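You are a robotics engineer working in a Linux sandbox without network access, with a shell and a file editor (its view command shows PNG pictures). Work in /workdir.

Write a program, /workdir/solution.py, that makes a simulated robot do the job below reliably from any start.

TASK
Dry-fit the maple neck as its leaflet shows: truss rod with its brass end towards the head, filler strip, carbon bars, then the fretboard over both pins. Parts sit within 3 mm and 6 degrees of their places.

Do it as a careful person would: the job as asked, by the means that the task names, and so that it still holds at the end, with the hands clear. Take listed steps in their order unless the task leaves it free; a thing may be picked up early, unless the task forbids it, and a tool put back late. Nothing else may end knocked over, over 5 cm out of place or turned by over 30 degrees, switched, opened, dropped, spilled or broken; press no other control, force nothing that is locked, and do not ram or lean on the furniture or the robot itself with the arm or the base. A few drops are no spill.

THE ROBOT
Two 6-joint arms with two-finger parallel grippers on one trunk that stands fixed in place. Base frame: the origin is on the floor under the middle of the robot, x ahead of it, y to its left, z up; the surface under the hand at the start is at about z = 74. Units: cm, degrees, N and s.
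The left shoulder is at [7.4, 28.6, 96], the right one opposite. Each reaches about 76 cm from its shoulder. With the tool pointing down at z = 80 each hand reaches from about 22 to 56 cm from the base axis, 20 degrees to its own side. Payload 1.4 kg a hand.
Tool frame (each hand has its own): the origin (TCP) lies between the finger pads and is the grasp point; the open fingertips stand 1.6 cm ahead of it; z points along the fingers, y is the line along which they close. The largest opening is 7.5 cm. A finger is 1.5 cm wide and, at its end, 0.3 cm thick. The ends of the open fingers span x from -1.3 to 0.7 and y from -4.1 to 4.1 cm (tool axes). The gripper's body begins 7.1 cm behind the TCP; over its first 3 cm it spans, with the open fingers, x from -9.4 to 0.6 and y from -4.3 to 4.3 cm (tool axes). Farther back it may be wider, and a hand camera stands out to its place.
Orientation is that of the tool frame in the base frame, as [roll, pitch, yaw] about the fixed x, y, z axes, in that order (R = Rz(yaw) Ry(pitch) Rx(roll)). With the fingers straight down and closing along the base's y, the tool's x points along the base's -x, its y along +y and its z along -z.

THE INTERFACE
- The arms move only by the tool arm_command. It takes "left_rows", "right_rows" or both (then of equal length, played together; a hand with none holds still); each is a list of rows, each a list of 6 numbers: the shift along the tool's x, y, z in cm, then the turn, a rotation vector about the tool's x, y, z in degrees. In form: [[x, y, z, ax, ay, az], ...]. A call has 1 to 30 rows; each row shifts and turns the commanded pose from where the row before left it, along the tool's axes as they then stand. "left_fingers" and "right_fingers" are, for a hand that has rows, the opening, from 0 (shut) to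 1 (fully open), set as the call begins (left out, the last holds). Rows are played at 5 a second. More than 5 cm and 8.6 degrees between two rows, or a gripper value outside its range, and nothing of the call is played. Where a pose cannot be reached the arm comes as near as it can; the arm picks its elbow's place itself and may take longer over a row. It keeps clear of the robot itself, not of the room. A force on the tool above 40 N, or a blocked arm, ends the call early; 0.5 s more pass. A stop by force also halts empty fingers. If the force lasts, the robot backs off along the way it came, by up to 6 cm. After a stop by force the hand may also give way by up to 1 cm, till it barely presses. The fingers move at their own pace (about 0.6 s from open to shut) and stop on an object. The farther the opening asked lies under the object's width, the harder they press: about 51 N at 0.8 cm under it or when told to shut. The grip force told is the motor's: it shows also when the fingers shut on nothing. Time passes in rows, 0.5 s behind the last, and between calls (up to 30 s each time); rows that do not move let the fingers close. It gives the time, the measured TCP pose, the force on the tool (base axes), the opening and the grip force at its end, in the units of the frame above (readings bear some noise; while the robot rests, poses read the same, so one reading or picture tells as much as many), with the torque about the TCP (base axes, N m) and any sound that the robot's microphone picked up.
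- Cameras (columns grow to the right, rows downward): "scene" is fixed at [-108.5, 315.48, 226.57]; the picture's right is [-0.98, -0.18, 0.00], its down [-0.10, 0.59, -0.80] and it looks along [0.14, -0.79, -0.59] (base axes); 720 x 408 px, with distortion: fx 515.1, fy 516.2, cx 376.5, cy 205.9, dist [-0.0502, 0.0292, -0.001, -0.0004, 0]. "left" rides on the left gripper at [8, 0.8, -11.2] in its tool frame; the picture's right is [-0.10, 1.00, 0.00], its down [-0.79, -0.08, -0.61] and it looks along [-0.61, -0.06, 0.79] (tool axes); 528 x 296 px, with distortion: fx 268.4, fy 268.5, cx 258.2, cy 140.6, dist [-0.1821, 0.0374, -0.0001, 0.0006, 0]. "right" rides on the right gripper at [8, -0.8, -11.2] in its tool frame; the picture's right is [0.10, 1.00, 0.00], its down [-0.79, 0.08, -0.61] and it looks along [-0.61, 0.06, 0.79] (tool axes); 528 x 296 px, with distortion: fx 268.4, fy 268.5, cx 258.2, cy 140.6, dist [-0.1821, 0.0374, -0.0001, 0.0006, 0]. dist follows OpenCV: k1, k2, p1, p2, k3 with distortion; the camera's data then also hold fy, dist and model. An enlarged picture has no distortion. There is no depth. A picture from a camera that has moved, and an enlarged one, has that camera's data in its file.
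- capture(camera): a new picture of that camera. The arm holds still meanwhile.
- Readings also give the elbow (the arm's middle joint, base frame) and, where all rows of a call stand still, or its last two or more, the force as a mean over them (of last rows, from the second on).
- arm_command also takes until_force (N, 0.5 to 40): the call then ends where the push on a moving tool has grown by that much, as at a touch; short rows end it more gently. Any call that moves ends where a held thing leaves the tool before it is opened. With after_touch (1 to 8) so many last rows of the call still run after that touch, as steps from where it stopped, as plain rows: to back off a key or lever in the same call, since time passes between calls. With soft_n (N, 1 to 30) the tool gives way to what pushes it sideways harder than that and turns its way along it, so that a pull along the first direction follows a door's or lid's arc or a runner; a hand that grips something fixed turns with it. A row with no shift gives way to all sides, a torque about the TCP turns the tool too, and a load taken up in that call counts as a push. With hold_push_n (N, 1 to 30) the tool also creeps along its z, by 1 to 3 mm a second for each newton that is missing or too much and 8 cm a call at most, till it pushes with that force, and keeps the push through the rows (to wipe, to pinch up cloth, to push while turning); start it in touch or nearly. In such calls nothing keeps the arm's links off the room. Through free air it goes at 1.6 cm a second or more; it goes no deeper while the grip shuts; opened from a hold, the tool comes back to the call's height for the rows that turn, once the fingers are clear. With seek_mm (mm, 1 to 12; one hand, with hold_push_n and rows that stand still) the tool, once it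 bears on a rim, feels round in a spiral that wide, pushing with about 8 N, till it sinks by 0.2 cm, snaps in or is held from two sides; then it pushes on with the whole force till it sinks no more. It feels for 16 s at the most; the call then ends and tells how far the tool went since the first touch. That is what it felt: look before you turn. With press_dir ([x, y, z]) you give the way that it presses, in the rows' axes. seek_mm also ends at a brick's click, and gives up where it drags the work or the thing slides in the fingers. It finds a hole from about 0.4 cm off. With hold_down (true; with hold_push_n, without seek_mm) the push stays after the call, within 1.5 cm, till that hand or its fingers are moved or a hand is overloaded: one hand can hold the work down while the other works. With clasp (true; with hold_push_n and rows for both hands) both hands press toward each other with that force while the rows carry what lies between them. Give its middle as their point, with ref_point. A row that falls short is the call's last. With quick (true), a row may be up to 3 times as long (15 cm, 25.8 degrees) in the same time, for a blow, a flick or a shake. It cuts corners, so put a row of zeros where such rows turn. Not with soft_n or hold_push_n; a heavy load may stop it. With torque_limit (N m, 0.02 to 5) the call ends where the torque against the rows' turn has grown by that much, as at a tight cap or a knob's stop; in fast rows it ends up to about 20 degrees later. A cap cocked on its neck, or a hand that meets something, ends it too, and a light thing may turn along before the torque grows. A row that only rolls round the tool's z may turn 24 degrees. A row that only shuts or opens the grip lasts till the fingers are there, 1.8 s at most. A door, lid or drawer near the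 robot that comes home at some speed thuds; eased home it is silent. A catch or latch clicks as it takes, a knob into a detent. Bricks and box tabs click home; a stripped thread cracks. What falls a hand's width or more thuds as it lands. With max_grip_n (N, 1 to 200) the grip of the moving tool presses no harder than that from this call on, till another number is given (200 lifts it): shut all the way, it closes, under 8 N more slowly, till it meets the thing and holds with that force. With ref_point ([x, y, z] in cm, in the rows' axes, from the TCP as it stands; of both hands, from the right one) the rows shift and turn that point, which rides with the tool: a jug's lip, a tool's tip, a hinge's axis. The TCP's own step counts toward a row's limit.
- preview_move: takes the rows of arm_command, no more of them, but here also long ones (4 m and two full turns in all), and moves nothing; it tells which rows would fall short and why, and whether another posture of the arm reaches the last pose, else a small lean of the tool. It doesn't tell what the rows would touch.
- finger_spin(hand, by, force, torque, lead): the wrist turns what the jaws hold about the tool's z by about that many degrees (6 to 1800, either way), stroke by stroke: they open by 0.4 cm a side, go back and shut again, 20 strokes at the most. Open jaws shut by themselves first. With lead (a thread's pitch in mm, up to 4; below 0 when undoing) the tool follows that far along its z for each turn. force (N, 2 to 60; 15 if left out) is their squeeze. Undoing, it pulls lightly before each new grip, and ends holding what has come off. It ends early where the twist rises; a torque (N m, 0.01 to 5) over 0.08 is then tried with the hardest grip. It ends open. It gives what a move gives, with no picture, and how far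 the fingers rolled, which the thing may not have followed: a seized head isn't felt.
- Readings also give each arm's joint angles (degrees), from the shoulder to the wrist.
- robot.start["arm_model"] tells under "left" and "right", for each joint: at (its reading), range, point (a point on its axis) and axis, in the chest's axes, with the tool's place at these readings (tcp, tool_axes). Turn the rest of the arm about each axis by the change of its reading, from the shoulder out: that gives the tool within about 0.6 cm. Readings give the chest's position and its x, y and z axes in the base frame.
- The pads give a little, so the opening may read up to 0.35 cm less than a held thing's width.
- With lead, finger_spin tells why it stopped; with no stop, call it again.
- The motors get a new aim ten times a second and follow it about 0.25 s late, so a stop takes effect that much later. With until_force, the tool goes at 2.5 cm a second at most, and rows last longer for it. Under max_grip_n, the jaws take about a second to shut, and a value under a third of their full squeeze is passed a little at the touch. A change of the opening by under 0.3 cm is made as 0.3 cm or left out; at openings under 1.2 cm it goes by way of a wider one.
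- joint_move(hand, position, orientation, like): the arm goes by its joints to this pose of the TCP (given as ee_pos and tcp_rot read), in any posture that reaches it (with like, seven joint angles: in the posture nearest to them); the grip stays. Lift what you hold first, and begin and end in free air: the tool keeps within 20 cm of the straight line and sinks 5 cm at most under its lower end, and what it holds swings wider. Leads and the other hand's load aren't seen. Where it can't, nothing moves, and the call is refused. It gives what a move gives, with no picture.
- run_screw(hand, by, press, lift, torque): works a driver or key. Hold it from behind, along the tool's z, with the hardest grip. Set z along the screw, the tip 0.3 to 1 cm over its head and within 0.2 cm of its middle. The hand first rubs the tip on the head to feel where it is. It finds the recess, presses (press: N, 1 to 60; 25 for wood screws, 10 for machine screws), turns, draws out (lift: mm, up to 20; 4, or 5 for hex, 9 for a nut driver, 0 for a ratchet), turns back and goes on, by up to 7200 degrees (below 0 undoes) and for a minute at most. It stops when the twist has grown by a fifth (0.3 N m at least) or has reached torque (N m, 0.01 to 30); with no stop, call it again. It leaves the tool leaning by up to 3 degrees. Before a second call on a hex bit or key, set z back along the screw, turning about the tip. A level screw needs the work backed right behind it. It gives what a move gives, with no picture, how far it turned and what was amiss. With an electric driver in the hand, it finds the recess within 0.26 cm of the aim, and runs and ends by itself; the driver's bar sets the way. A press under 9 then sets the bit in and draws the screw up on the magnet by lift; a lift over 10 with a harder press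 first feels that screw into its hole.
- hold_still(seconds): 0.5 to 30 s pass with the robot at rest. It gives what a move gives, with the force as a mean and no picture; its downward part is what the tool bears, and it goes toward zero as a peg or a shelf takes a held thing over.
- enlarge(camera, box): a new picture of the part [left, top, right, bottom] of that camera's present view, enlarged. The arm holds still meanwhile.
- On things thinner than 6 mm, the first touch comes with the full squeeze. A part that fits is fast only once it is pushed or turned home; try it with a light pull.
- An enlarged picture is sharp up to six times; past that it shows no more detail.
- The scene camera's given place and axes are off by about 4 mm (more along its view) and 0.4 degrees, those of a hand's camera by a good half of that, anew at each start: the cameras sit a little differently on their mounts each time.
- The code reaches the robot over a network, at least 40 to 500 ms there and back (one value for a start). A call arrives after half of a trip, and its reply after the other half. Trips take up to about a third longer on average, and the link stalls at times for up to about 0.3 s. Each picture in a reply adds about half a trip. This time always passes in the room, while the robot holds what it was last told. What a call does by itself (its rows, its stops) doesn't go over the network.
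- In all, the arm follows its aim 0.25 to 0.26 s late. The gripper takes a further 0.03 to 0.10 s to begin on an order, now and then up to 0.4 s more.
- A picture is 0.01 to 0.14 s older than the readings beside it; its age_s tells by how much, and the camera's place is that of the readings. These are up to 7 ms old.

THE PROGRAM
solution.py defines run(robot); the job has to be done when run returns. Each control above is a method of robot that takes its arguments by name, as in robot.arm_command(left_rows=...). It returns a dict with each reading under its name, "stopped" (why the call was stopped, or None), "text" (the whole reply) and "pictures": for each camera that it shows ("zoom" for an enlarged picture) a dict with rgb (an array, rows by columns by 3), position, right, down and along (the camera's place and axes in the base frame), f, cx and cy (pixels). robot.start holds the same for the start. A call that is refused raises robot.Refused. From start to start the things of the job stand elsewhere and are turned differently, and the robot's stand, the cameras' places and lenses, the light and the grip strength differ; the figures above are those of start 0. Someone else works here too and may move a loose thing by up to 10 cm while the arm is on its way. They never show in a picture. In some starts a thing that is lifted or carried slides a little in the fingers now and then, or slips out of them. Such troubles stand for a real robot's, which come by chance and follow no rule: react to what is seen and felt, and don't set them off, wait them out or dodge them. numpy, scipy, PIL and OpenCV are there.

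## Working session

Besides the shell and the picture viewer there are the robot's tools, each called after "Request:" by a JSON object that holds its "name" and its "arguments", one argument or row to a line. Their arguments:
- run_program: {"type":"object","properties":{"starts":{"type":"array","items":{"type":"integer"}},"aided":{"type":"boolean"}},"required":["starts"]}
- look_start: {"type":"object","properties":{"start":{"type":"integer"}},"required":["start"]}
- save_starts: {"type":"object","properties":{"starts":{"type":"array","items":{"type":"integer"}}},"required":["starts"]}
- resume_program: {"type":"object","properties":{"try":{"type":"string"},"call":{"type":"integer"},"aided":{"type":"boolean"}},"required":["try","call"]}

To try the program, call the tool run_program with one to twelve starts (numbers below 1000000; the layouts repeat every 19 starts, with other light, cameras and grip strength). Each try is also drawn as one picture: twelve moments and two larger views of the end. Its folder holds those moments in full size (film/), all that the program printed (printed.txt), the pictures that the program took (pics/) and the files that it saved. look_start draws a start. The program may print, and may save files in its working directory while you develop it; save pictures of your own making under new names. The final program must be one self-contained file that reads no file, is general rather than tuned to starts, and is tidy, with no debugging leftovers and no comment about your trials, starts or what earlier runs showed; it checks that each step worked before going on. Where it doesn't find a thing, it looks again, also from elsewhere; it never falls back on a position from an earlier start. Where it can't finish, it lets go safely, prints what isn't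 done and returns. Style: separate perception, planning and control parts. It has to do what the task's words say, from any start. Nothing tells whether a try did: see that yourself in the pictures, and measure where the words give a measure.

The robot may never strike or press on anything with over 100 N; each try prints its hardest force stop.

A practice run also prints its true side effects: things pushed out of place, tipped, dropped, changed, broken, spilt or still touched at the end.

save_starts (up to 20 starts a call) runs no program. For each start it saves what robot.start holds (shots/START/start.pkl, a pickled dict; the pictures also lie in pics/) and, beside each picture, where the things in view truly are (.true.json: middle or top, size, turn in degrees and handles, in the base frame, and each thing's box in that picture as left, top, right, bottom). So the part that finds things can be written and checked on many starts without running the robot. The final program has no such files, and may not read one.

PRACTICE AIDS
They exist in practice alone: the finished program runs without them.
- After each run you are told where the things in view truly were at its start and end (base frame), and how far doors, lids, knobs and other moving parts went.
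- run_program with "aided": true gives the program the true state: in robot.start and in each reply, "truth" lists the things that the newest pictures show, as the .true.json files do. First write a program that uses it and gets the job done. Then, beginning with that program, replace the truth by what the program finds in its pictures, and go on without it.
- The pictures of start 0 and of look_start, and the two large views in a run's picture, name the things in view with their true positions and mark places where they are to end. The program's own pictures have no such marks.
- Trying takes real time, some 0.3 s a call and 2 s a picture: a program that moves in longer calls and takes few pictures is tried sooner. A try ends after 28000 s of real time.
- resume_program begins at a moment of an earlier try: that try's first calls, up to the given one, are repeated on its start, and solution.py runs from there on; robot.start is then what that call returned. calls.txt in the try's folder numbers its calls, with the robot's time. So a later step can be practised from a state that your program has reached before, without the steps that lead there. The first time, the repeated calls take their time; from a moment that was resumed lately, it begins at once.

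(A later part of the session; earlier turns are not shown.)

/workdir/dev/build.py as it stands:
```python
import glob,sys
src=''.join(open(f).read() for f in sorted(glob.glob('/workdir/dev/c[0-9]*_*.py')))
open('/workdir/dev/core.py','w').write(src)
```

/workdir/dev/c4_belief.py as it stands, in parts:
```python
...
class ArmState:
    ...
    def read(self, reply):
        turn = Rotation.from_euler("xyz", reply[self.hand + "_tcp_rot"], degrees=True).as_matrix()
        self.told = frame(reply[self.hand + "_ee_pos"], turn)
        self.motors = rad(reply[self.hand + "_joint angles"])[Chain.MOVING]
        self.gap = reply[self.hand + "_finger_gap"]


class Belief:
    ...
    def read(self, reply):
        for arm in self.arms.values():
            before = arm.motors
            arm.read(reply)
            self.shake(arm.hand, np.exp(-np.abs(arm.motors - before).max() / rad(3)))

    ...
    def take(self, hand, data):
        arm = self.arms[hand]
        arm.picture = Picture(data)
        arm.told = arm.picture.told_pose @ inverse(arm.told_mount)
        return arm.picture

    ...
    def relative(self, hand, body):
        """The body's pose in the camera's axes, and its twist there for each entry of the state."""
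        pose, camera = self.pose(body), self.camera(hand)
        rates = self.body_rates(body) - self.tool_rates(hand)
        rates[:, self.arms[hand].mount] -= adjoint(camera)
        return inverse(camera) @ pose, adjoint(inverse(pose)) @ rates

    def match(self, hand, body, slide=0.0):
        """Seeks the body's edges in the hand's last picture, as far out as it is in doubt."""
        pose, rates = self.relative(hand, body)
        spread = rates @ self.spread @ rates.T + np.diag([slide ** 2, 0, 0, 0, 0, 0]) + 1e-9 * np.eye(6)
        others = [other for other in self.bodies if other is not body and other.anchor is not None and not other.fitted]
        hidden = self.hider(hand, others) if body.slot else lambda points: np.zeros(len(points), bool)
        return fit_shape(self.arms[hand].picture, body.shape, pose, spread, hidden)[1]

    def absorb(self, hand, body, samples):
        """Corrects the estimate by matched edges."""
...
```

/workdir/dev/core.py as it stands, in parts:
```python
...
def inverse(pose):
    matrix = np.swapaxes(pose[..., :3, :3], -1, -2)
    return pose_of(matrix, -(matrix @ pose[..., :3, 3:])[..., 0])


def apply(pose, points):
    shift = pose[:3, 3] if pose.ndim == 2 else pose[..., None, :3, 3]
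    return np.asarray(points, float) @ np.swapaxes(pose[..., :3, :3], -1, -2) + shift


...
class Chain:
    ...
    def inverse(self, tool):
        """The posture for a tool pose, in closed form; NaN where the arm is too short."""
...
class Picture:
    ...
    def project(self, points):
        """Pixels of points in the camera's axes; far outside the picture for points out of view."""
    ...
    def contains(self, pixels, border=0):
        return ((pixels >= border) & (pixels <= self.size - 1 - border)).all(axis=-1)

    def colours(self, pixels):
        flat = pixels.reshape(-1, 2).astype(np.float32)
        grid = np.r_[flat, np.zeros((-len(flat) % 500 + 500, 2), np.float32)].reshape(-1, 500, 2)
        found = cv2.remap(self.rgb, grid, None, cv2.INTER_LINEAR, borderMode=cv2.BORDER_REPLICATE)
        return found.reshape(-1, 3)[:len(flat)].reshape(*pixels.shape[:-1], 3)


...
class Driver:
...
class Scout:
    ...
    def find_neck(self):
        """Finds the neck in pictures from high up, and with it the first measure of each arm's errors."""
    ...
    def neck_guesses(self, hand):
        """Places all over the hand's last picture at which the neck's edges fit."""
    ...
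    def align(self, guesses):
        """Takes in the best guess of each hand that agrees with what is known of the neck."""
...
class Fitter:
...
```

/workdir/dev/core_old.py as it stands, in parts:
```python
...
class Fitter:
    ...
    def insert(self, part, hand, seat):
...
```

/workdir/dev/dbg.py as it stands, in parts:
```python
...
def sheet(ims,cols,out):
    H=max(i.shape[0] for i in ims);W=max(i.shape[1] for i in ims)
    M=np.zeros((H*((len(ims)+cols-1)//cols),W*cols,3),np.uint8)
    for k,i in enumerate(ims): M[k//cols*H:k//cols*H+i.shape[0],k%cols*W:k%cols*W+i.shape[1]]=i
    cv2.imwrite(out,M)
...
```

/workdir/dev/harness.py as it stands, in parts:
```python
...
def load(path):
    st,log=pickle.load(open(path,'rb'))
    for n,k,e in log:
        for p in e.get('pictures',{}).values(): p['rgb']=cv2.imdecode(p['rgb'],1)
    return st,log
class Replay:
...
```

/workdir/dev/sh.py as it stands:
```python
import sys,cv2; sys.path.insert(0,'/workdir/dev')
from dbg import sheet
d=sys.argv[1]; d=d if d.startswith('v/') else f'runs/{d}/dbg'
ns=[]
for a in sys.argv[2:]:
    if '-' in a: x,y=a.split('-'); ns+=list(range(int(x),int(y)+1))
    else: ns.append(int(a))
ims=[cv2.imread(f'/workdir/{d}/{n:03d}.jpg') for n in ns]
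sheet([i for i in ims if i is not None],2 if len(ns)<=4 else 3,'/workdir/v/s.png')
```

```bash
cd /workdir && python3 dev/sh.py 015_start11 34 35 36 38 40 42 44 46 48 && sed -n 1,200p runs/015_start9/log.txt | cut -c1-200 | sed -n 30,110p
```

```text
   pic 17 r z1.7 boar 85/0.73/0.13 boar 85/0.73/0.12
[ 33.5] grasp miss [0.08 0.09 0.32]
   go r 37s #26 [ 67.8 -11.7  76.3] dq [ 0.   0.4 -0.1  0.2  0.  -0. ] eq [-0.1 -0.2  0.2 -0.3 -0.   0. ] e [ 0.08 -0.11  0.1 ] F [1.1, 0.2, 2.0] gap 0.0
   pic 18 r z1.6 boar 84/0.73/0.15 boar 85/0.74/0.14
[ 37.2] grasp miss [0.16 0.03 0.07]
   go r 40s #28 [ 65.4 -11.8  76.2] dq [ 0.7 -8.4 17.4 -8.9  0.4  0.4] eq [-0.1  0.6 -0.9 -0.1  0.2 -0.1] e [ 0.34 -0.09 -0.04] F [7.0, 0.4, -1.9] gap 0.0
   go r 43s #29 [ 65.4 -12.2  80.4] dq [-0.1 -5.3 -1.7  6.9 -0.   0. ] eq [-0.   0.8 -0.1 -0.1  0.2 -0.1] e [-0.07 -0.13 -0.75] F [-4.3, 0.5, -2.1] gap 0.0
   pic 19 l z1.0 neck 74/1.00 boar 188/0.99/1.00 |fret [-0.35 -0.73  0.05] [0.03 0.01 1.2 ]
   pic 20 r z1.0 neck 163/0.83 boar 90/0.76/0.07 boar 96/0.73/0.17 |neck [0.16 0.02 0.16] [-0.46 -0.29 -0.4 ] |fret [-0.07 -0.07 -0.19] [-0.53 -0.22 -0.16]
   pic 21 l z3.2 boar 240/0.99/1.00
[ 42.7] see [3, 1, 3]
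[ 42.7] swung [-0.72 -0.25  0.03] [-0.03  0.02  1.28]
[ 42.7] fretboard right [63.    0.59 75.83] grip [ 3.59 -0.13  0.5 ] [ 9.74 31.92  2.79]
   go r 46s #33 [63.4 -5.6 82.4] dq [  1.   12.  -24.2  21.1 -22.3  10.2] eq [-0.  -0.  -0.  -0.3 -0.   0.3] e [0.14 0.   0.08] F [-7.7, -0.7, 1.6] gap 7.51
   go l 48s #34 [61.3 23.  85.8] dq [-0.3  1.3 -2.2  0.3  0.1 -1.4] eq [ 0.  -0.4  0.6 -0.1 -0.2  0.1] e [-0.16 -0.07  0.08] F [-4.9, -0.1, 0.1] gap 7.51
   pic 22 l z1.0 neck 62/1.00 boar 185/0.98/1.00
   pic 23 r z1.0 neck 149/1.00 boar 81/0.59/0.01 |neck [-0.26 -0.41 -0.22] [-1.04 -0.28 -0.21]
   pic 24 l z3.0 boar 232/0.99/1.00
[ 47.6] see [3, 0, 3]
   go r 51s #38 [63.4 -5.6 78.2] dq [ 0.4  4.   2.6 -5.5 -0.2  0.2] eq [-0.6 -0.6  0.6 -1.5 -0.2 -0.3] e [ 0.58 -0.44  0.48] F [0.2, -1.9, 3.1] gap 6.99
   pic 25 r z2.3 boar 78/0.69/0.03 boar 72/0.77/0.20 |fret [-0.23 -0.34 -0.27] [-0.51 -0.18  0.29]
[ 51.3] grasp miss [0.56 0.77 2.11]
   go r 55s #41 [63.6 -5.3 78.3] dq [ 0.7  2.4 -0.7 -0.3  0.2  0. ] eq [-0.7 -1.1 -0.8 -0.6 -2.4  0.4] e [ 0.87 -0.04  2.15] F [-2.4, 0.4, 0.1] gap 6.99
[ 54.9] TROUBLE the right arm was held back
   go r 60s #43 [63.8 -5.4 84.2] dq [-0.  -4.6 -4.3  9.   0.   0. ] eq [-0.1  1.6 -2.4  1.7 -0.2 -0.3] e [-0.08 -0.11 -0.53] F [-0.4, 0.5, -1.4] gap 7.51
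[ 59.5] fretboard right [62.91  0.37 75.84] grip [ 3.59 -0.13  0.49] [ 9.74 31.92  2.79]
   go r 61s #44 [63.  -5.2 82.3] dq [ 0.4 -2.   6.4 -3.2  2.6  0. ] eq [-0.1 -0.2  0.5 -0.3  0.1 -0.2] e [ 0.   -0.08 -0.03] F [6.3, 1.3, -0.4] gap 7.51
   go l 63s #45 [61.2 23.2 85.6] dq [ 0.   0.1 -0.1 -0.1  0.2 -0.1] eq [-0.1 -0.2  0.5  0.   0.2 -0.3] e [-0.15  0.25 -0.11] F [6.2, 0.0, -0.3] gap 7.51
   pic 26 l z1.0 neck 68/1.00 boar 185/0.98/1.00 |fret [-0.29  0.13  0.03] [0.03 0.12 0.02]
   pic 27 r z1.0 neck 143/1.00 boar 80/0.61/0.02 boar 81/0.64/0.13 |neck [-0.02 -0.14 -0.05] [-0.63 -0.12 -0.33] |fret [-0.08 -0.02 -0.13] [-0.42 -0.05 -0.08]
   pic 28 l z3.1 boar 232/0.99/1.00
[ 62.8] see [3, 1, 3]
   go r 67s #49 [63.5 -5.  78. ] dq [ 0.4  5.5 -0.6 -4.3 -0.1  1. ] eq [-0.3 -0.3  0.  -0.9  0.2 -0.1] e [ 0.52 -0.22  0.42] F [-7.3, -2.8, 3.5] gap 6.99
   pic 29 r z2.3 boar 78/0.69/0.02 boar 78/0.73/0.16 |fret [-0.14 -0.22 -0.16] [-0.3  -0.11  0.23]
[ 66.9] grasp miss [0.3  0.65 1.94]
   go r 70s #51 [63.5 -4.9 77.2] dq [ 0.4  2.1 -0.  -0.8 -0.2 -0.3] eq [-0.4 -0.2 -1.6  0.6 -0.1 -0.1] e [ 0.66 -0.32  1.  ] F [-3.7, -3.8, 4.5] gap 6.99
   pic 30 r z2.2 boar 87/0.70/0.01 boar 76/0.83/0.04
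[ 69.7] grasp miss [0.17 0.68 1.06]
   go r 73s #53 [63.5 -4.9 77.1] dq [ 0.4  0.2  1.5 -0.7  0.1  0.1] eq [-0.3 -0.7 -0.5 -0.1  0.3  0. ] e [ 0.67 -0.28  0.99] F [1.5, -3.0, 6.2] gap 6.99
   pic 31 r z2.2 boar 80/0.68/0.01 boar 84/0.73/0.13
[ 73.4] grasp miss [0.23 0.72 1.03]
   go r 77s #55 [63.5 -4.9 77.2] dq [ 0.4  0.7  0.6  0.1 -0.3 -0. ] eq [-0.4 -0.8 -0.4 -0.4  0.   0. ] e [ 0.7  -0.25  1.09] F [5.1, -2.5, 6.9] gap 6.99
   pic 32 r z2.2 boar 79/0.69/0.02 boar 81/0.72/0.12
[ 77.2] grasp miss [0.17 0.72 1.09]
   go r 81s #57 [63.4 -4.8 77.2] dq [ 0.4  0.8  0.4  0.4 -0.  -0. ] eq [-0.3 -1.4  1.  -1.3  0.1 -0.2] e [ 0.6  -0.22  1.04] F [-4.2, -3.6, 6.9] gap 6.96
   pic 33 r z2.2 boar 86/0.70/0.00 boar 83/0.74/0.15
[ 80.9] grasp miss [0.15 0.66 1.11]
   go r 85s #59 [63.4 -4.8 77.1] dq [ 0.3  1.4 -1.   1.3 -0.1  0.2] eq [-0.2 -0.9 -0.1 -0.4  0.2 -0.4] e [ 0.58 -0.15  1.02] F [6.8, -2.3, 7.4] gap 6.96
   pic 34 r z2.2 boar 88/0.70/0.00 boar 85/0.75/0.09
[ 84.7] grasp miss [0.12 0.62 1.06]
[ 84.7] TROUBLE the fingers did not get to the fretboard
   go r 91s #63 [62.6 -5.3 80.3] dq [ 0.  -5.2 -3.5  8.5  0.   0. ] eq [ 0.1  2.4  0.1  1.7  0.6 -0.6] e [-1.13 -0.29 -2.85] F [8.9, 1.1, -0.4] gap 7.48
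[ 90.9] fretboard right [63.03  0.66 75.85] grip [ 3.58 -0.13  0.48] [ 9.74 31.92  2.79]
   go r 93s #64 [63.  -5.3 81.2] dq [-0.  -2.   1.1 -1.4 -1.1  0.8] eq [ 0.1  1.8 -1.9  1.5 -0.  -0.2] e [-0.3   0.08 -0.98] F [-1.1, -0.1, -1.8] gap 7.48
   go l 94s #65 [61.4 23.3 85.9] dq [-0.1  0.5 -1.2  0.3 -0.3 -0.1] eq [-0.  -0.4  0.5 -0.1 -0.3 -0. ] e [-0.14 -0.06  0.08] F [1.6, -0.2, 0.5] gap 7.51
   pic 35 l z1.0 neck 59/1.00 boar 184/0.98/1.00
   pic 36 r z1.0 neck 143/1.00 boar 81/0.60/0.06 |neck [-0.13 -0.15 -0.05] [-0.45 -0.04 -0.09]
   pic 37 l z3.0 boar 234/0.99/1.00
[ 94.1] see [3, 0, 3]
   go r 98s #69 [63.4 -5.1 78. ] dq [ 0.   2.3  3.9 -7.1 -0.1  0.3] eq [-0.4 -0.2  0.1 -0.9  0.2 -0.2] e [ 0.52 -0.36  0.3 ] F [1.8, -1.6, 0.9] gap 6.96
   pic 38 r z2.3 boar 80/0.70/0.04 boar 83/0.72/0.10 |fret [-0.1  -0.15 -0.1 ] [-0.22 -0.05  0.08]
[ 98.0] grasp miss [0.33 0.57 1.87]
   go r 101s #71 [63.5 -5.  77.1] dq [ 0.4  2.  -0.  -0.9 -0.2  0. ] eq [-0.5  0.2 -2.2  1.1 -0.4  0.3] e [ 0.65 -0.34  0.96] F [-5.0, -3.0, 4.7] gap 6.96
   pic 39 r z2.2 boar 79/0.69/0.03 boar 79/0.71/0.08
[100.8] grasp miss [0.22 0.72 1.07]
   go r 105s #73 [63.4 -4.9 77.1] dq [ 0.5 -0.2  2.2 -1.1  0.5 -0.3] eq [-0.3 -0.8 -0.4 -0.2  0.1 -0.1] e [ 0.62 -0.21  1.09] F [5.4, -2.0, 5.2] gap 6.96
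   pic 40 r z2.2 boar 88/0.70/0.01 boar 88/0.74/0.13
[104.6] grasp miss [0.19 0.64 1.07]
   go r 108s #75 [63.4 -4.9 77.1] dq [ 0.4  0.8  0.3  0.2 -0.2  0.1] eq [-0.4 -0.9 -0.  -0.4  0.1 -0.4] e [ 0.6  -0.28  1.05] F [1.8, -1.5, 5.7] gap 6.96
   pic 41 r z2.2 boar 89/0.71/0.04 boar 88/0.75/0.15
[108.3] grasp miss [0.16 0.62 1.08]
   go r 112s #77 [63.4 -4.8 77.2] dq [ 0.4  0.9  0.1  0.4 -0.1  0.4] eq [-0.3 -1.2  0.6 -1.   0.  -0.1] e [ 0.56 -0.16  1.05] F [1.3, -3.7, 6.5] gap 6.93
   pic 42 r z2.2 boar 89/0.70/0.01 boar 89/0.72/0.08
[112.1] grasp miss [0.1  0.63 1.1 ]
   go r 116s #79 [63.4 -4.8 77.1] dq [ 0.3  1.2 -0.5  1.   0.   0.2] eq [-0.2 -0.4 -1.2  0.2  0.4  0.1] e [ 0.66 -0.13  0.98] F [10.8, -1.5, 7.6] gap 6.93
   pic 43 r z2.2 boar 79/0.69/0.02 boar 85/0.74/0.16
[115.9] grasp miss [0.11 0.7  1.01]
[115.9] TROUBLE the fingers did not get to the fretboard
   go r 122s #83 [62.6 -5.3 80.3] dq [ 0.  -4.7 -4.3  8.9 -0.   0. ] eq [0.1 1.3 2.6 0.2 0.4 0.3] e [-1.24 -0.22 -2.96] F [6.3, 0.3, -1.1] gap 7.51
[121.8] fretboard right [63.02  0.59 75.85] grip [ 3.58 -0.13  0.48] [ 9.74 31.92  2.79]
   go r 123s #84 [62.9 -5.  81.7] dq [-0.  -1.9  0.4 -1.  -0.7 -0.3] eq [ 0.   0.2  0.7 -0.3  0.1 -0.2] e [-0.2  -0.04 -0.56] F [7.9, 1.2, -1.0] gap 7.51
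```

View /workdir/v/s.png

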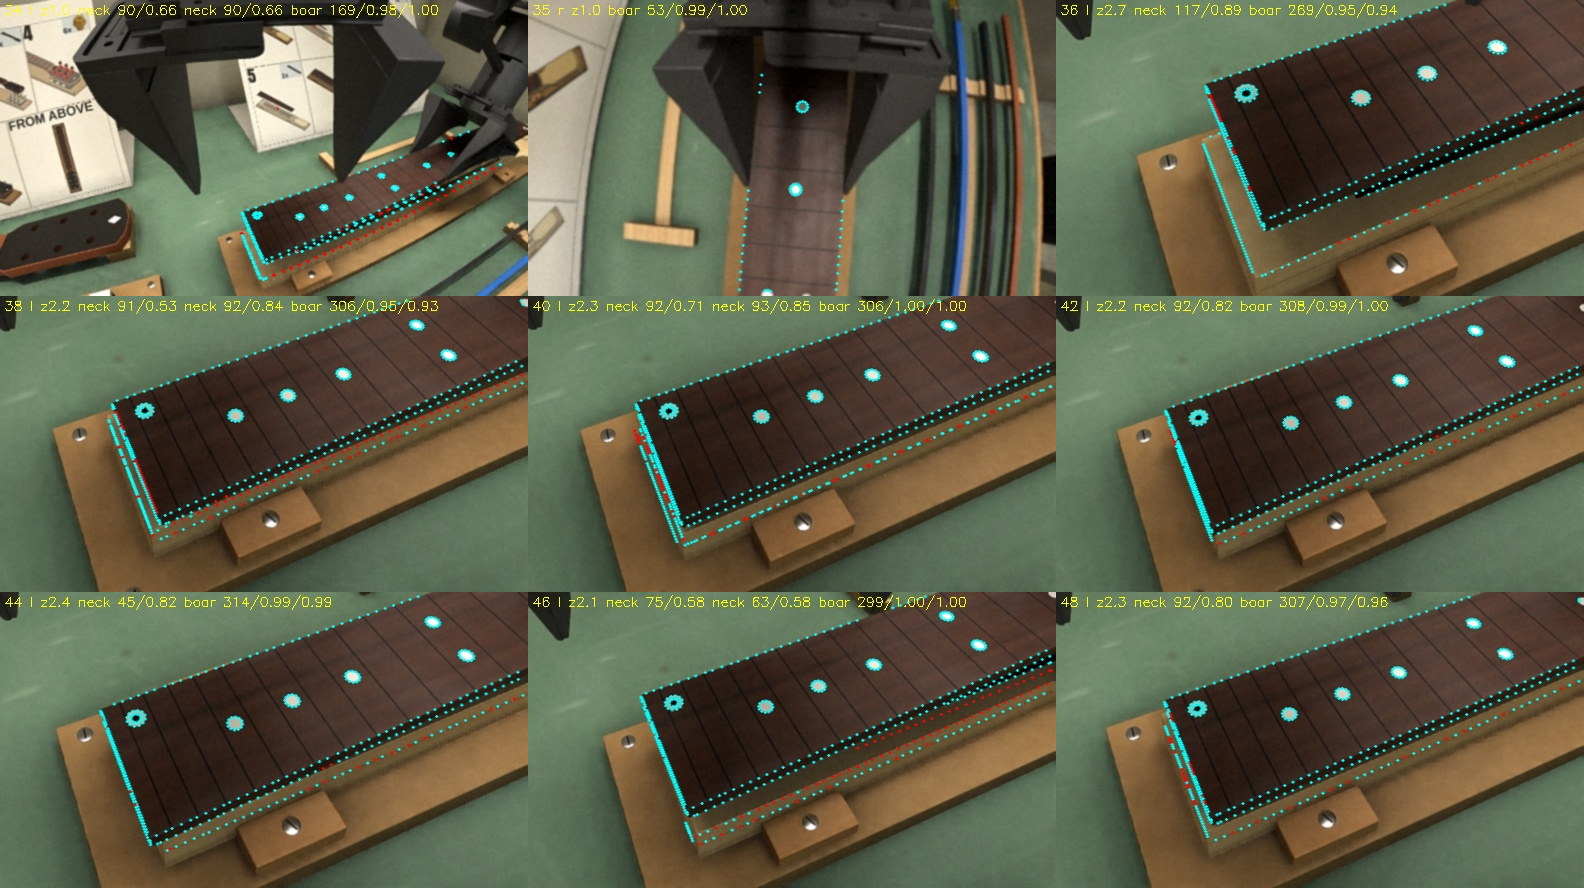

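```bash
cd /workdir && sed -n 1,30p runs/015_start9/log.txt | cut -c1-220; python3 dev/sh.py 015_start9 4 5 6 8 10 12 14 20 25
```

```text
   go l 2s #1 [ 31.   14.8 101.8] dq [  5.5 -15.3   5.7  -9.7  11.3   3.7] eq [ 0.1  0.1 -0.2  0.4  0.1  0. ] e [-0.09  0.02  0.02] F [2.8, -0.1, 2.0] gap 7.51
   pic 1 l z2.8 fing 80/0.99/0.99
   pic 2 l z1.0 fing 48/1.00/1.00
   go r 5s #4 [ 31.2 -15.1 101.9] dq [ -8.2 -17.6  19.3 -21.4  12.2  -9.8] eq [-0.  -0.1 -0.2  0.4  0.3  0.1] e [-0.04 -0.12  0.11] F [3.2, 3.0, 3.1] gap 7.51
   pic 3 r z2.8 fing 80/0.95/0.95
   pic 4 r z1.0 fing 49/1.00/1.00 |neck [-2.83  2.75 -1.13] [-2.37 -1.16 -1.7 ] |neck [ 0.45  0.68 -0.44] [-0.78  0.16 -1.78]
   pic 5 l z4.7 neck 286/0.98 |neck [-0.2   0.37  0.15] [-0.51 -0.15 -0.18]
   pic 6 r z4.6 neck 288/1.00 |neck [-0.11  0.04  0.18] [-0.34 -0.13 -0.17] |fing [-0.26 -0.01  0.13] [ 0.09 -0.04 -0.01] |fing [ 0.45 -0.08 -0.2 ] [-0.19  0.14  0.33]
   go l 13s #9 [53.4  7.6 96.8] dq [ -7.4  49.6 -53.6  -3.1  -6.8 -17.7] eq [-0.1 -0.1  0.4 -0.6 -0.2  0. ] e [ 0.1  -0.05 -0.04] F [-2.7, 1.1, 0.1] gap 7.51
   pic 7 l z1.0 neck 102/0.74 neck 99/0.87 |neck [-1.73  0.   -2.72] [-1.67  1.67  0.06]
   go r 16s #11 [ 54.  -17.1  93.6] dq [-16.9  37.9 -26.4 -21.7  -6.  -21.2] eq [ 0.1  0.3 -0.1  0.2 -0.  -0. ] e [-0.07  0.04 -0.23] F [-0.7, 0.2, -0.4] gap 7.51
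   pic 8 r z1.0 neck 47/1.00 boar 188/0.92/0.96 |neck [-0.09 -0.06 -0.17] [-0.26  0.16 -0.15]
[ 16.2] candidates [(np.float64(54.8), array([64.4,  0.2]))]
   pic 9 l z3.8 boar 139/1.00/1.00
   pic 10 r z3.3 boar 251/0.75/0.52 boar 247/0.74/0.51 |fret [0.14 0.22 0.09] [-0.71 -0.06 -0.2 ]
   pic 11 l z3.8 boar 185/0.99/1.00
   pic 12 r z4.3 boar 181/0.51/0.03
[ 16.2] ends [{3}, {0, 3}]
[ 16.2] swing right [64.39 -0.26 75.81] [-0.69 10.83 -1.59] [63.15 -0.16 75.81]
   go r 24s #17 [ 67.9 -12.2  81.7] dq [ -6.   37.9 -34.4  -3.5 -14.   88.1] eq [ 0.   0.4 -0.9  0.7 -0.1 -0.1] e [0.02 0.04 0.08] F [-7.2, -1.1, 0.9] gap 0.0
   go l 27s #18 [60.8 22.6 86. ] dq [-18.6  11.    4.4 -14.2  -8.5 -19.2] eq [-0.1 -0.6  0.9 -0.1 -0.4  0.1] e [-0.26 -0.01  0.08] F [0.7, -0.9, 1.9] gap 7.51
   pic 13 l z1.0 neck 66/1.00 boar 217/0.98/1.00 |neck [-0.06 -0.23 -0.53] [-0.6   0.23 -0.12] |fret [-0.59 -0.26  0.13] [0.24 0.27 0.17]
   pic 14 r z1.0 neck 90/0.52 neck 91/0.52 boar 64/0.67/0.01 boar 76/0.67/0.25 |fret [0.09 0.15 0.48] [ 0.21  0.33 -0.49]
   pic 15 l z2.8 boar 280/0.97/0.96
[ 26.9] see [3, 1, 3]
   go r 30s #22 [ 67.6 -11.6  77.5] dq [ 0.2  2.1  5.7 -8.5  0.2  0.6] eq [-0.1  0.1 -0.1  0.3 -0.  -0.1] e [-0.1  -0.08 -0.16] F [-4.2, -1.6, 1.4] gap 0.0
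   pic 16 r z1.8 boar 88/0.74/0.14 boar 89/0.77/0.22 |fret [0.16 0.24 0.31] [ 0.28  0.03 -0.34]
[ 30.4] grasp miss [ 0.12 -0.18  1.28]
   go r 34s #24 [ 67.9 -11.6  76.5] dq [ 0.   1.6 -0.1 -1.9  0.2 -0. ] eq [-0.  -0.4  0.1 -0.1  0.   0. ] e [ 0.13 -0.    0.36] F [-0.2, -0.6, 1.7] gap 0.0
   pic 17 r z1.7 boar 85/0.73/0.13 boar 85/0.73/0.12
```

View /workdir/v/s.png

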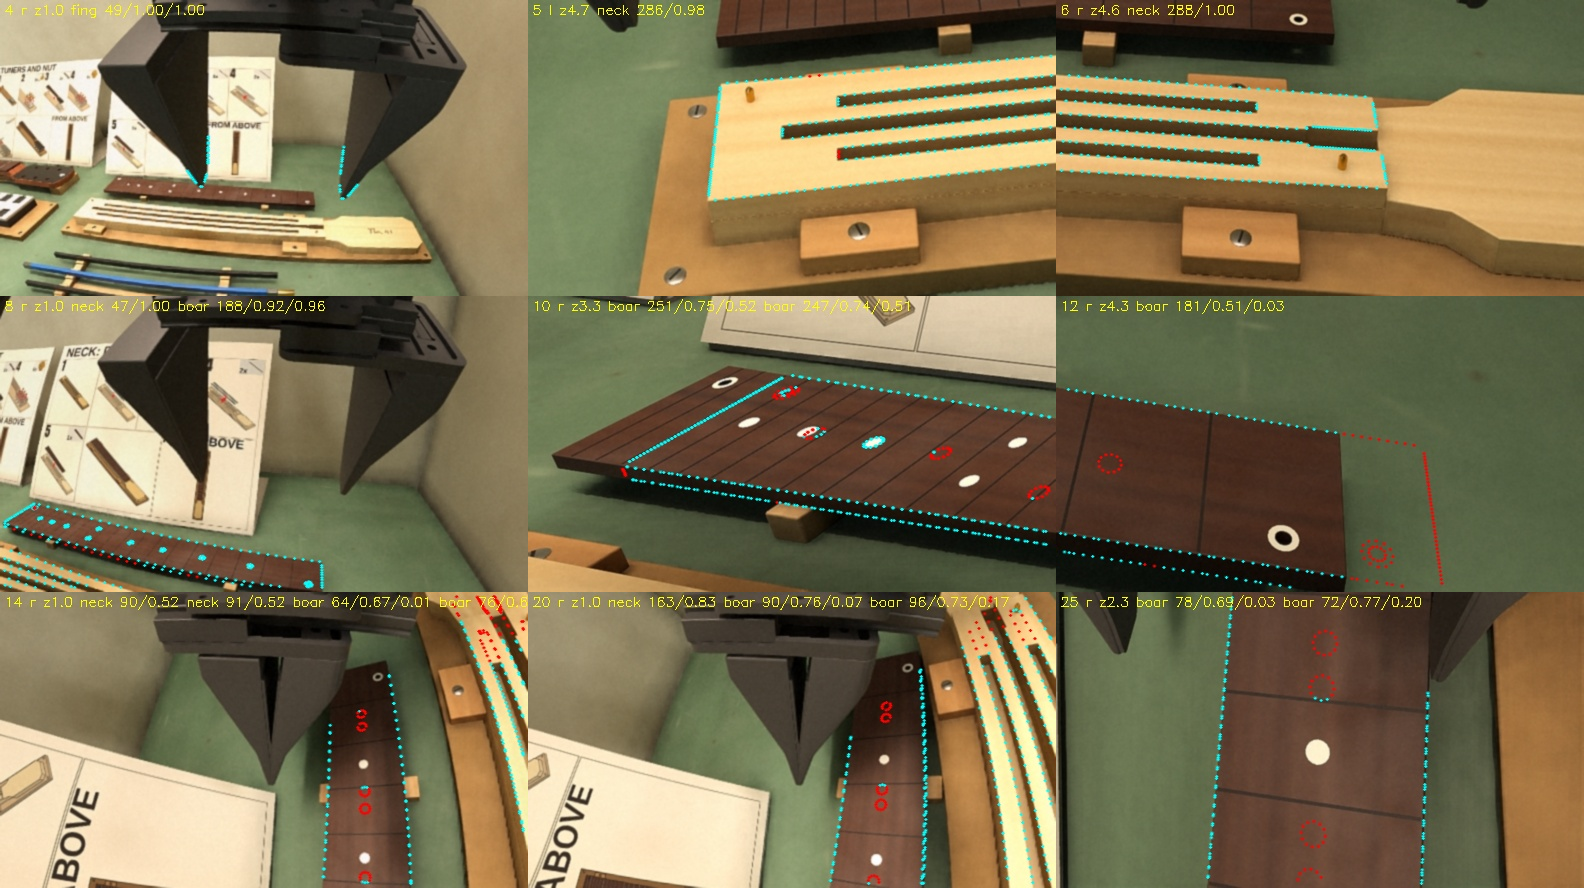

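```bash
cd /workdir && cat /tmp/r.py; python3 dev/build.py; python3 /tmp/r.py 015_start9 2>&1 | cut -c1-220 | head -40
```

```text
import sys; sys.path.insert(0,'/workdir/dev')
from harness import *
core.say=core.tell=lambda *a:None
ab=Belief.absorb
def a2(s,h,b,sm):
    ab(s,h,b,sm); N=s.bodies[0]
    print(h[0],b.kind[:4],'z%.1f'%(sm.picture.focal[0]/268),'neck',s.pose(N)[:3,3],'%.1f'%np.degrees(heading(s.pose(N))),'sd',np.sqrt(np.diag(s.spread)[N.slot])[:2],*[np.degrees(s.state[A.offsets]).round(1) for A in s.arms.values()],s.state[s.arms[h].mount][:3])
Belief.absorb=a2
for run in sys.argv[1:]:
  print(run)
  r=Replay('/workdir/runs/'+run+'/rec.pkl'); F=Fitter(r)
  try: F.scout.find_neck(); F.scout.survey(11,0)
  except (SystemExit) as e: print(e)
015_start9
r neck z1.0 neck [53.41  0.55 77.4 ] -87.9 sd [1.78 1.16] [0. 0. 0. 0. 0. 0.] [ 0.4 -0.8 -0.4 -0.9  0.1 -0.4] [-0.   -0.   -0.02]
l neck z1.0 neck [53.92 -0.17 77.4 ] -89.1 sd [0.97 0.58] [-0.2 -0.4 -0.2  0.2  0.4  0.3] [-0.1 -0.8 -0.5 -0.8  0.3  0.2] [ 0.    0.01 -0.01]
l neck z4.7 neck [54.06  0.02 77.4 ] -89.7 sd [0.91 0.54] [ 0.3 -0.4 -0.5  0.7  1.1  0.6] [ 0.3 -0.5 -0.5 -1.1  0.5  1. ] [-0.01  0.02 -0.03]
r neck z4.6 neck [54.14  0.16 77.4 ] -89.5 sd [0.84 0.51] [ 0.2 -0.3 -0.5  0.8  1.1  0.7] [ 0.5 -0.5 -0.4 -1.3  0.7  1. ] [ 0.01  0.   -0.01]
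l fing z2.8 neck [54.07  0.26 77.4 ] -89.3 sd [0.83 0.5 ] [ 0.2 -0.3 -0.5  0.7  1.1  0.8] [ 0.6 -0.5 -0.4 -1.3  0.7  1. ] [ 0.03 -0.04 -0.16]
r fing z2.8 neck [54.17  0.44 77.4 ] -89.1 sd [0.81 0.49] [ 0.  -0.3 -0.5  0.7  1.1  0.8] [ 0.6 -0.6 -0.4 -1.1  0.6  0.9] [0.1  0.05 0.27]
replay diverged at 10: capture vs joint_move
```

```bash
cd /workdir && cat > dev/collect.py <<'EOF'
import sys,glob; sys.path.insert(0,'/workdir/dev')
from harness import *
core.say=core.tell=lambda *a:None
out=[]
for run in sys.argv[1:]:
    r=Replay('/workdir/runs/'+run+'/rec.pkl'); F=Fitter(r); B=F.belief
    fo=Driver.follow; Driver.follow=lambda s,h,P,sp,o=None,give=0: fo(s,h,P,sp,o,99)
    try: F.scout.find_neck()
    except SystemExit as e: print(run,e); Driver.follow=fo; continue
    Driver.follow=fo; n=0
    for i,(m,k,e) in enumerate(r.log[:140]):
        if m in('arm_command','joint_move'): B.read(e)
        if m in('capture','enlarge'):
            h=k['camera']; d=list(e['pictures'].values())[0]; p=B.take(h,d); s=B.match(h,F.neck)
            if s is not None and s.quality>0.93:
                B.absorb(h,F.neck,s); s=B.match(h,F.neck)
                if s.quality>.95 and s.count>120 and s.end_quality>.85: out.append((run,i,{**d,'rgb':cv2.imencode('.png',d['rgb'])[1]},B.relative(h,F.neck)[0])); n+=1
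    print(run,n,flush=True)
pickle.dump(out,open('/workdir/dev/neckpics.pkl','wb'))
EOF
time python3 dev/collect.py 014_start0 014_start2 014_start4 014_start5 013_start1 015_start11 015_start3 015_start9 015_start18
```

```text
014_start0 replay diverged at 7: arm_command vs enlarge
014_start2 replay diverged at 7: arm_command vs enlarge
014_start4 replay diverged at 8: enlarge vs captureTraceback (most recent call last):
  File "/workdir/dev/collect.py", line 8, in <module>
    try: F.scout.find_neck()
         ~~~~~~~~~~~~~~~~~^^
  File "/workdir/dev/core.py", line 1327, in find_neck
    if self.aligned and self.confirms_neck():
                        ~~~~~~~~~~~~~~~~~~^^
  File "/workdir/dev/core.py", line 1371, in confirms_neck
    self.overlook([hand], stretch(end), turn)
    ~~~~~~~~~~~~~^^^^^^^^^^^^^^^^^^^^^^^^^^^^
  File "/workdir/dev/core.py", line 1308, in overlook
    self.look(hand)
    ~~~~~~~~~^^^^^^
  File "/workdir/dev/core.py", line 1286, in look
    picture = self.driver.capture(hand) if at is None else self.driver.enlarge(hand, at)
              ~~~~~~~~~~~~~~~~~~~^^^^^^
  File "/workdir/dev/core.py", line 1257, in capture
    return self.belief.take(hand, self.robot.capture(camera=hand)["pictures"][hand])
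                                  ~~~~~~~~~~~~~~~~~~~~~~~~~~~~~~~~~~~~~~~~~~~^^^^^^
KeyError: 'left'

real	0m14.931s
user	0m23.859s
sys	0m0.702s
```

```bash
cd /workdir && cat > dev/collect.py <<'EOF'
import sys,glob; sys.path.insert(0,'/workdir/dev')
from harness import *
core.say=core.tell=lambda *a:None
out=[]
for run in sys.argv[1:]:
    r=Replay('/workdir/runs/'+run+'/rec.pkl'); F=Fitter(r); B=F.belief; n=0
    for i,(m,k,e) in enumerate(r.log[:160]):
        if m in('arm_command','joint_move'): B.read(e)
        if m in('capture','enlarge'):
            h=k['camera']; d=list(e['pictures'].values())[0]; p=B.take(h,d)
            if h not in F.scout.aligned:
                if m=='capture': F.scout.align(F.scout.neck_guesses(h))
                continue
            s=B.match(h,F.neck)
            if s is not None and s.quality>0.93:
                B.absorb(h,F.neck,s); s=B.match(h,F.neck)
                if s.quality>.95 and s.count>120 and s.end_quality>.85: out.append((run,i,{**d,'rgb':cv2.imencode('.png',d['rgb'])[1]},B.relative(h,F.neck)[0])); n+=1
    print(run,n,flush=True)
pickle.dump(out,open('/workdir/dev/neckpics.pkl','wb'))
EOF
time python3 dev/collect.py 014_start0 014_start2 014_start4 014_start5 013_start1 015_start11 015_start3 015_start9 015_start18
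```

```text
014_start0 9
014_start2 2
014_start4 3
014_start5 3
013_start1 0
015_start11 4
015_start3 4
015_start9 3
015_start18 7
real	0m53.682s
user	1m33.897s
sys	0m1.042s
```

```bash
cd /workdir && cat > /tmp/j.py <<'EOF'
import sys; sys.path.insert(0,'/workdir/dev')
from harness import *
P=pickle.load(open('/workdir/dev/neckpics.pkl','rb'))
ims=[]
for k,(run,i,d,T) in enumerate(P):
    d['rgb']=cv2.imdecode(d['rgb'],1); p=Picture(d); eye=inverse(T)[:3,3]
    print(k,run,i,'z%.1f'%(p.focal[0]/268),eye)
    im=cv2.resize(d['rgb'][::-1,::-1,::-1],None,fx=.6,fy=.6,interpolation=cv2.INTER_AREA).copy(); cv2.putText(im,str(k),(4,14),0,.5,(0,255,255),1); ims.append(im)
sheet(ims,5,'/workdir/v/s.png')
EOF
python3 /tmp/j.py
```

```text
0 014_start0 17 z1.0 [ -5.68 -24.09  29.67]
1 014_start0 19 z1.0 [ 20.7  -22.64  29.45]
2 014_start0 26 z1.0 [-16.49 -34.18  29.69]
3 014_start0 28 z1.0 [ 13.59 -36.28  29.25]
4 014_start0 35 z1.0 [ -9.14 -14.23  29.4 ]
5 014_start0 37 z1.0 [ 17.08 -13.89  29.16]
6 014_start0 46 z1.0 [ 13.58 -30.32  29.29]
7 014_start0 53 z1.0 [ -5.39 -24.16  29.29]
8 014_start0 55 z1.0 [ 20.7  -22.66  29.29]
9 014_start2 9 z1.0 [ 14.93 -30.21  31.08]
10 014_start2 12 z1.0 [-25.84 -26.26  13.62]
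11 014_start4 10 z2.8 [ 16.85 -39.03  31.48]
12 014_start4 13 z1.0 [ -8.04 -29.4   29.55]
13 014_start4 20 z1.0 [  6.59 -10.37  16.36]
14 014_start5 9 z1.0 [ 14.78 -30.36  29.98]
15 014_start5 55 z1.0 [ 19.62 -16.9   16.2 ]
16 014_start5 56 z4.3 [ 19.62 -16.93  16.17]
17 015_start11 6 z4.6 [-16.63 -28.88  31.61]
18 015_start11 7 z4.5 [ 15.5  -29.91  31.52]
19 015_start11 11 z1.0 [ 19.53 -12.25  23.08]
20 015_start11 28 z1.0 [ 8.68  7.07 14.07]
21 015_start3 6 z4.6 [-21.74 -29.55  31.74]
22 015_start3 7 z4.2 [  9.73 -30.44  31.7 ]
23 015_start3 19 z1.0 [ 4.46  8.96 15.7 ]
24 015_start3 49 z3.3 [ -9.9  -13.27  22.48]
25 015_start9 6 z4.7 [-15.83 -34.76  31.48]
26 015_start9 7 z4.6 [ 15.17 -34.75  31.49]
27 015_start9 30 z1.0 [ 6.65  4.53 13.63]
28 015_start18 8 z4.8 [-26.31 -34.33  31.67]
29 015_start18 9 z4.4 [ 18.68 -17.46  31.56]
30 015_start18 13 z1.0 [ 13.3  -13.67  22.45]
31 015_start18 25 z1.0 [ 14.56 -19.41  26.8 ]
32 015_start18 41 z1.0 [ 14.66 -19.2   26.57]
33 015_start18 57 z1.0 [ 14.94 -19.36  26.47]
34 015_start18 73 z1.0 [ 15.02 -19.35  26.5 ]
```

View /workdir/v/s.png

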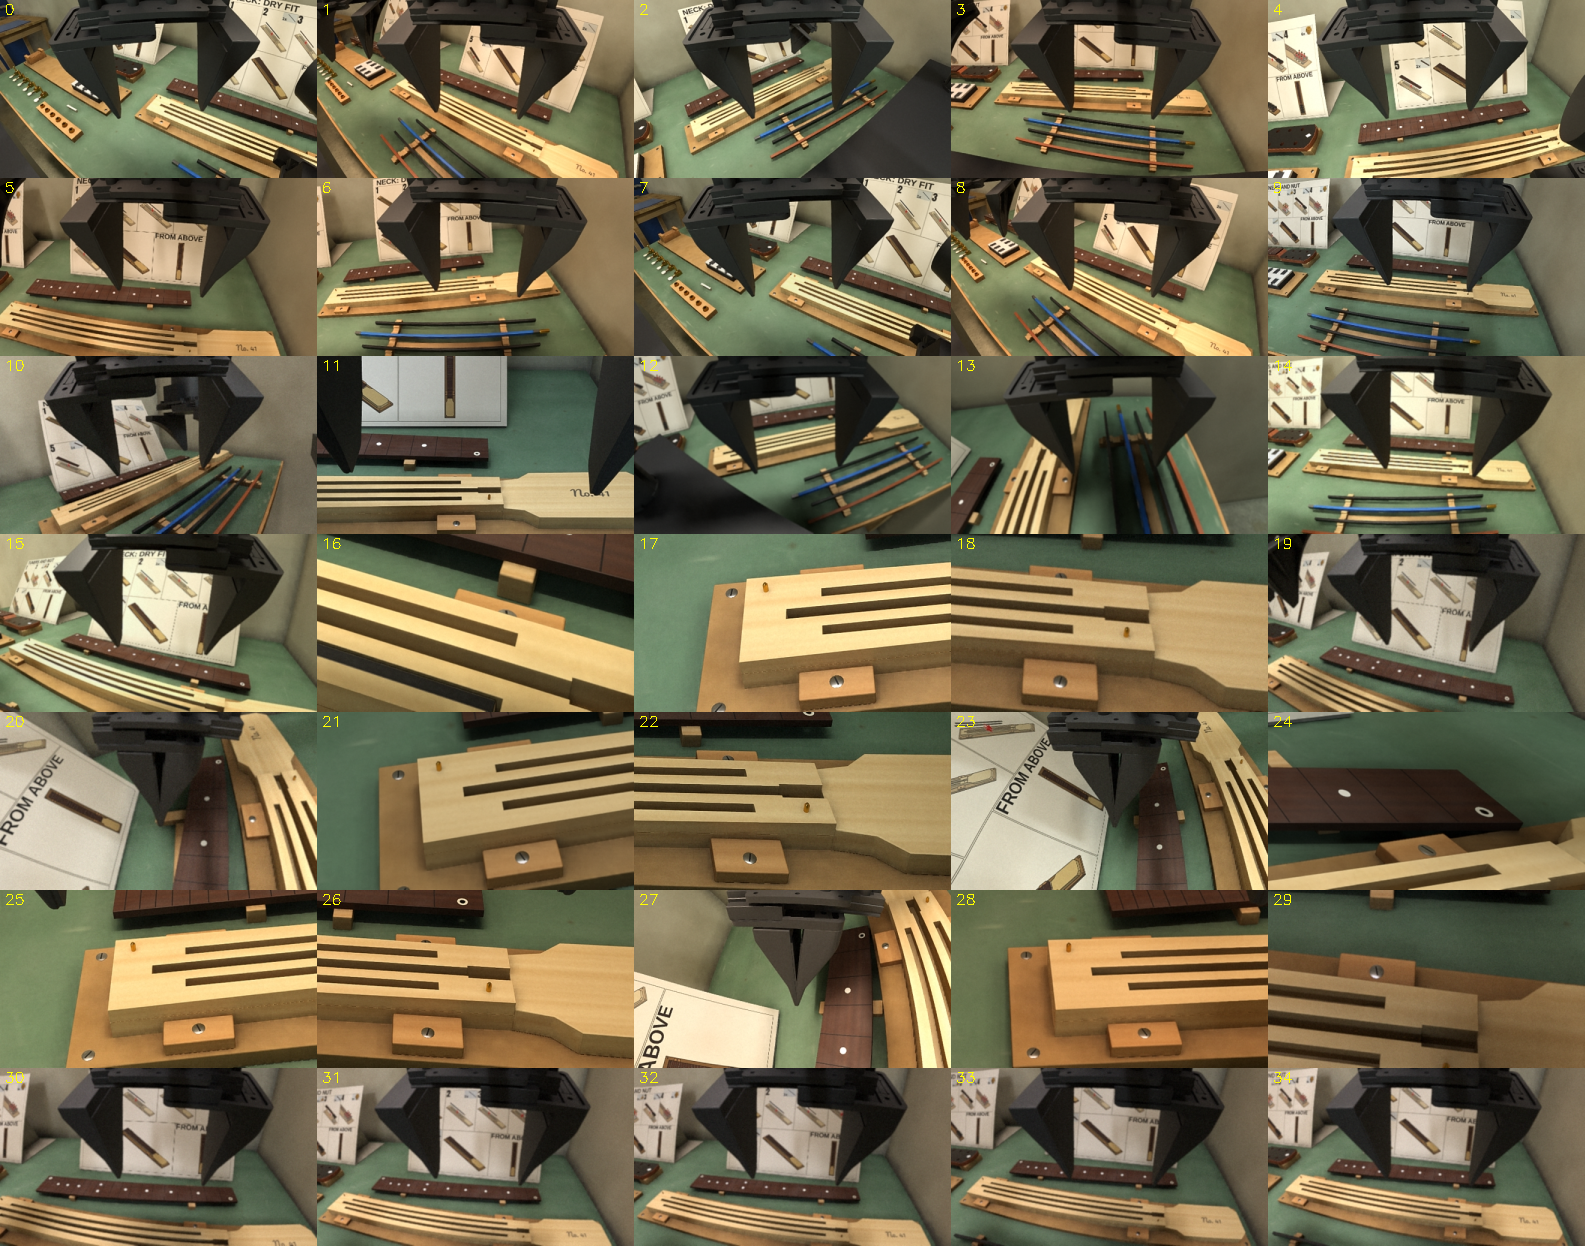

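```bash
cd /workdir && cat > /tmp/j2.py <<'EOF'
import sys; sys.path.insert(0,'/workdir/dev')
from harness import *
P=pickle.load(open('/workdir/dev/neckpics.pkl','rb'))
def rect(k,z,x0,x1,y0=-6.5,y1=6.5,s=36):
    run,i,d,T=P[k]; d=dict(d); d['rgb']=cv2.imdecode(d['rgb'],1); p=Picture(d)
    X,Y=np.meshgrid(np.arange(x0,x1,1/s),np.arange(y1,y0,-1/s)); px=p.project(apply(T,np.dstack([X,Y,0*X+z])))
    im=(p.colours(px)*p.contains(px)[...,None]).astype(np.uint8)[...,::-1].copy()
    for x in range(int(np.ceil(x0)),int(x1)+1):
        for y in range(-6,7): cv2.circle(im,(int((x-x0)*s),int((y1-y)*s)),1,(255,255,0),-1)
        cv2.putText(im,str(abs(x)),(int((x-x0)*s)-8,12),0,.4,(0,255,255),1)
    cv2.putText(im,f'{k} z{z}',(4,30),0,.5,(0,255,255),1); return im
sheet([rect(25,-2.2,-27,-13),rect(28,-2.2,-27,-13),rect(25,-1.2,-27,-13),rect(29,-1.2,13,27),rect(22,-1.2,13,27),rect(11,-.6,21,35)],3,'/workdir/v/s.png')
EOF
python3 /tmp/j2.py
```

```text
(no output)
```

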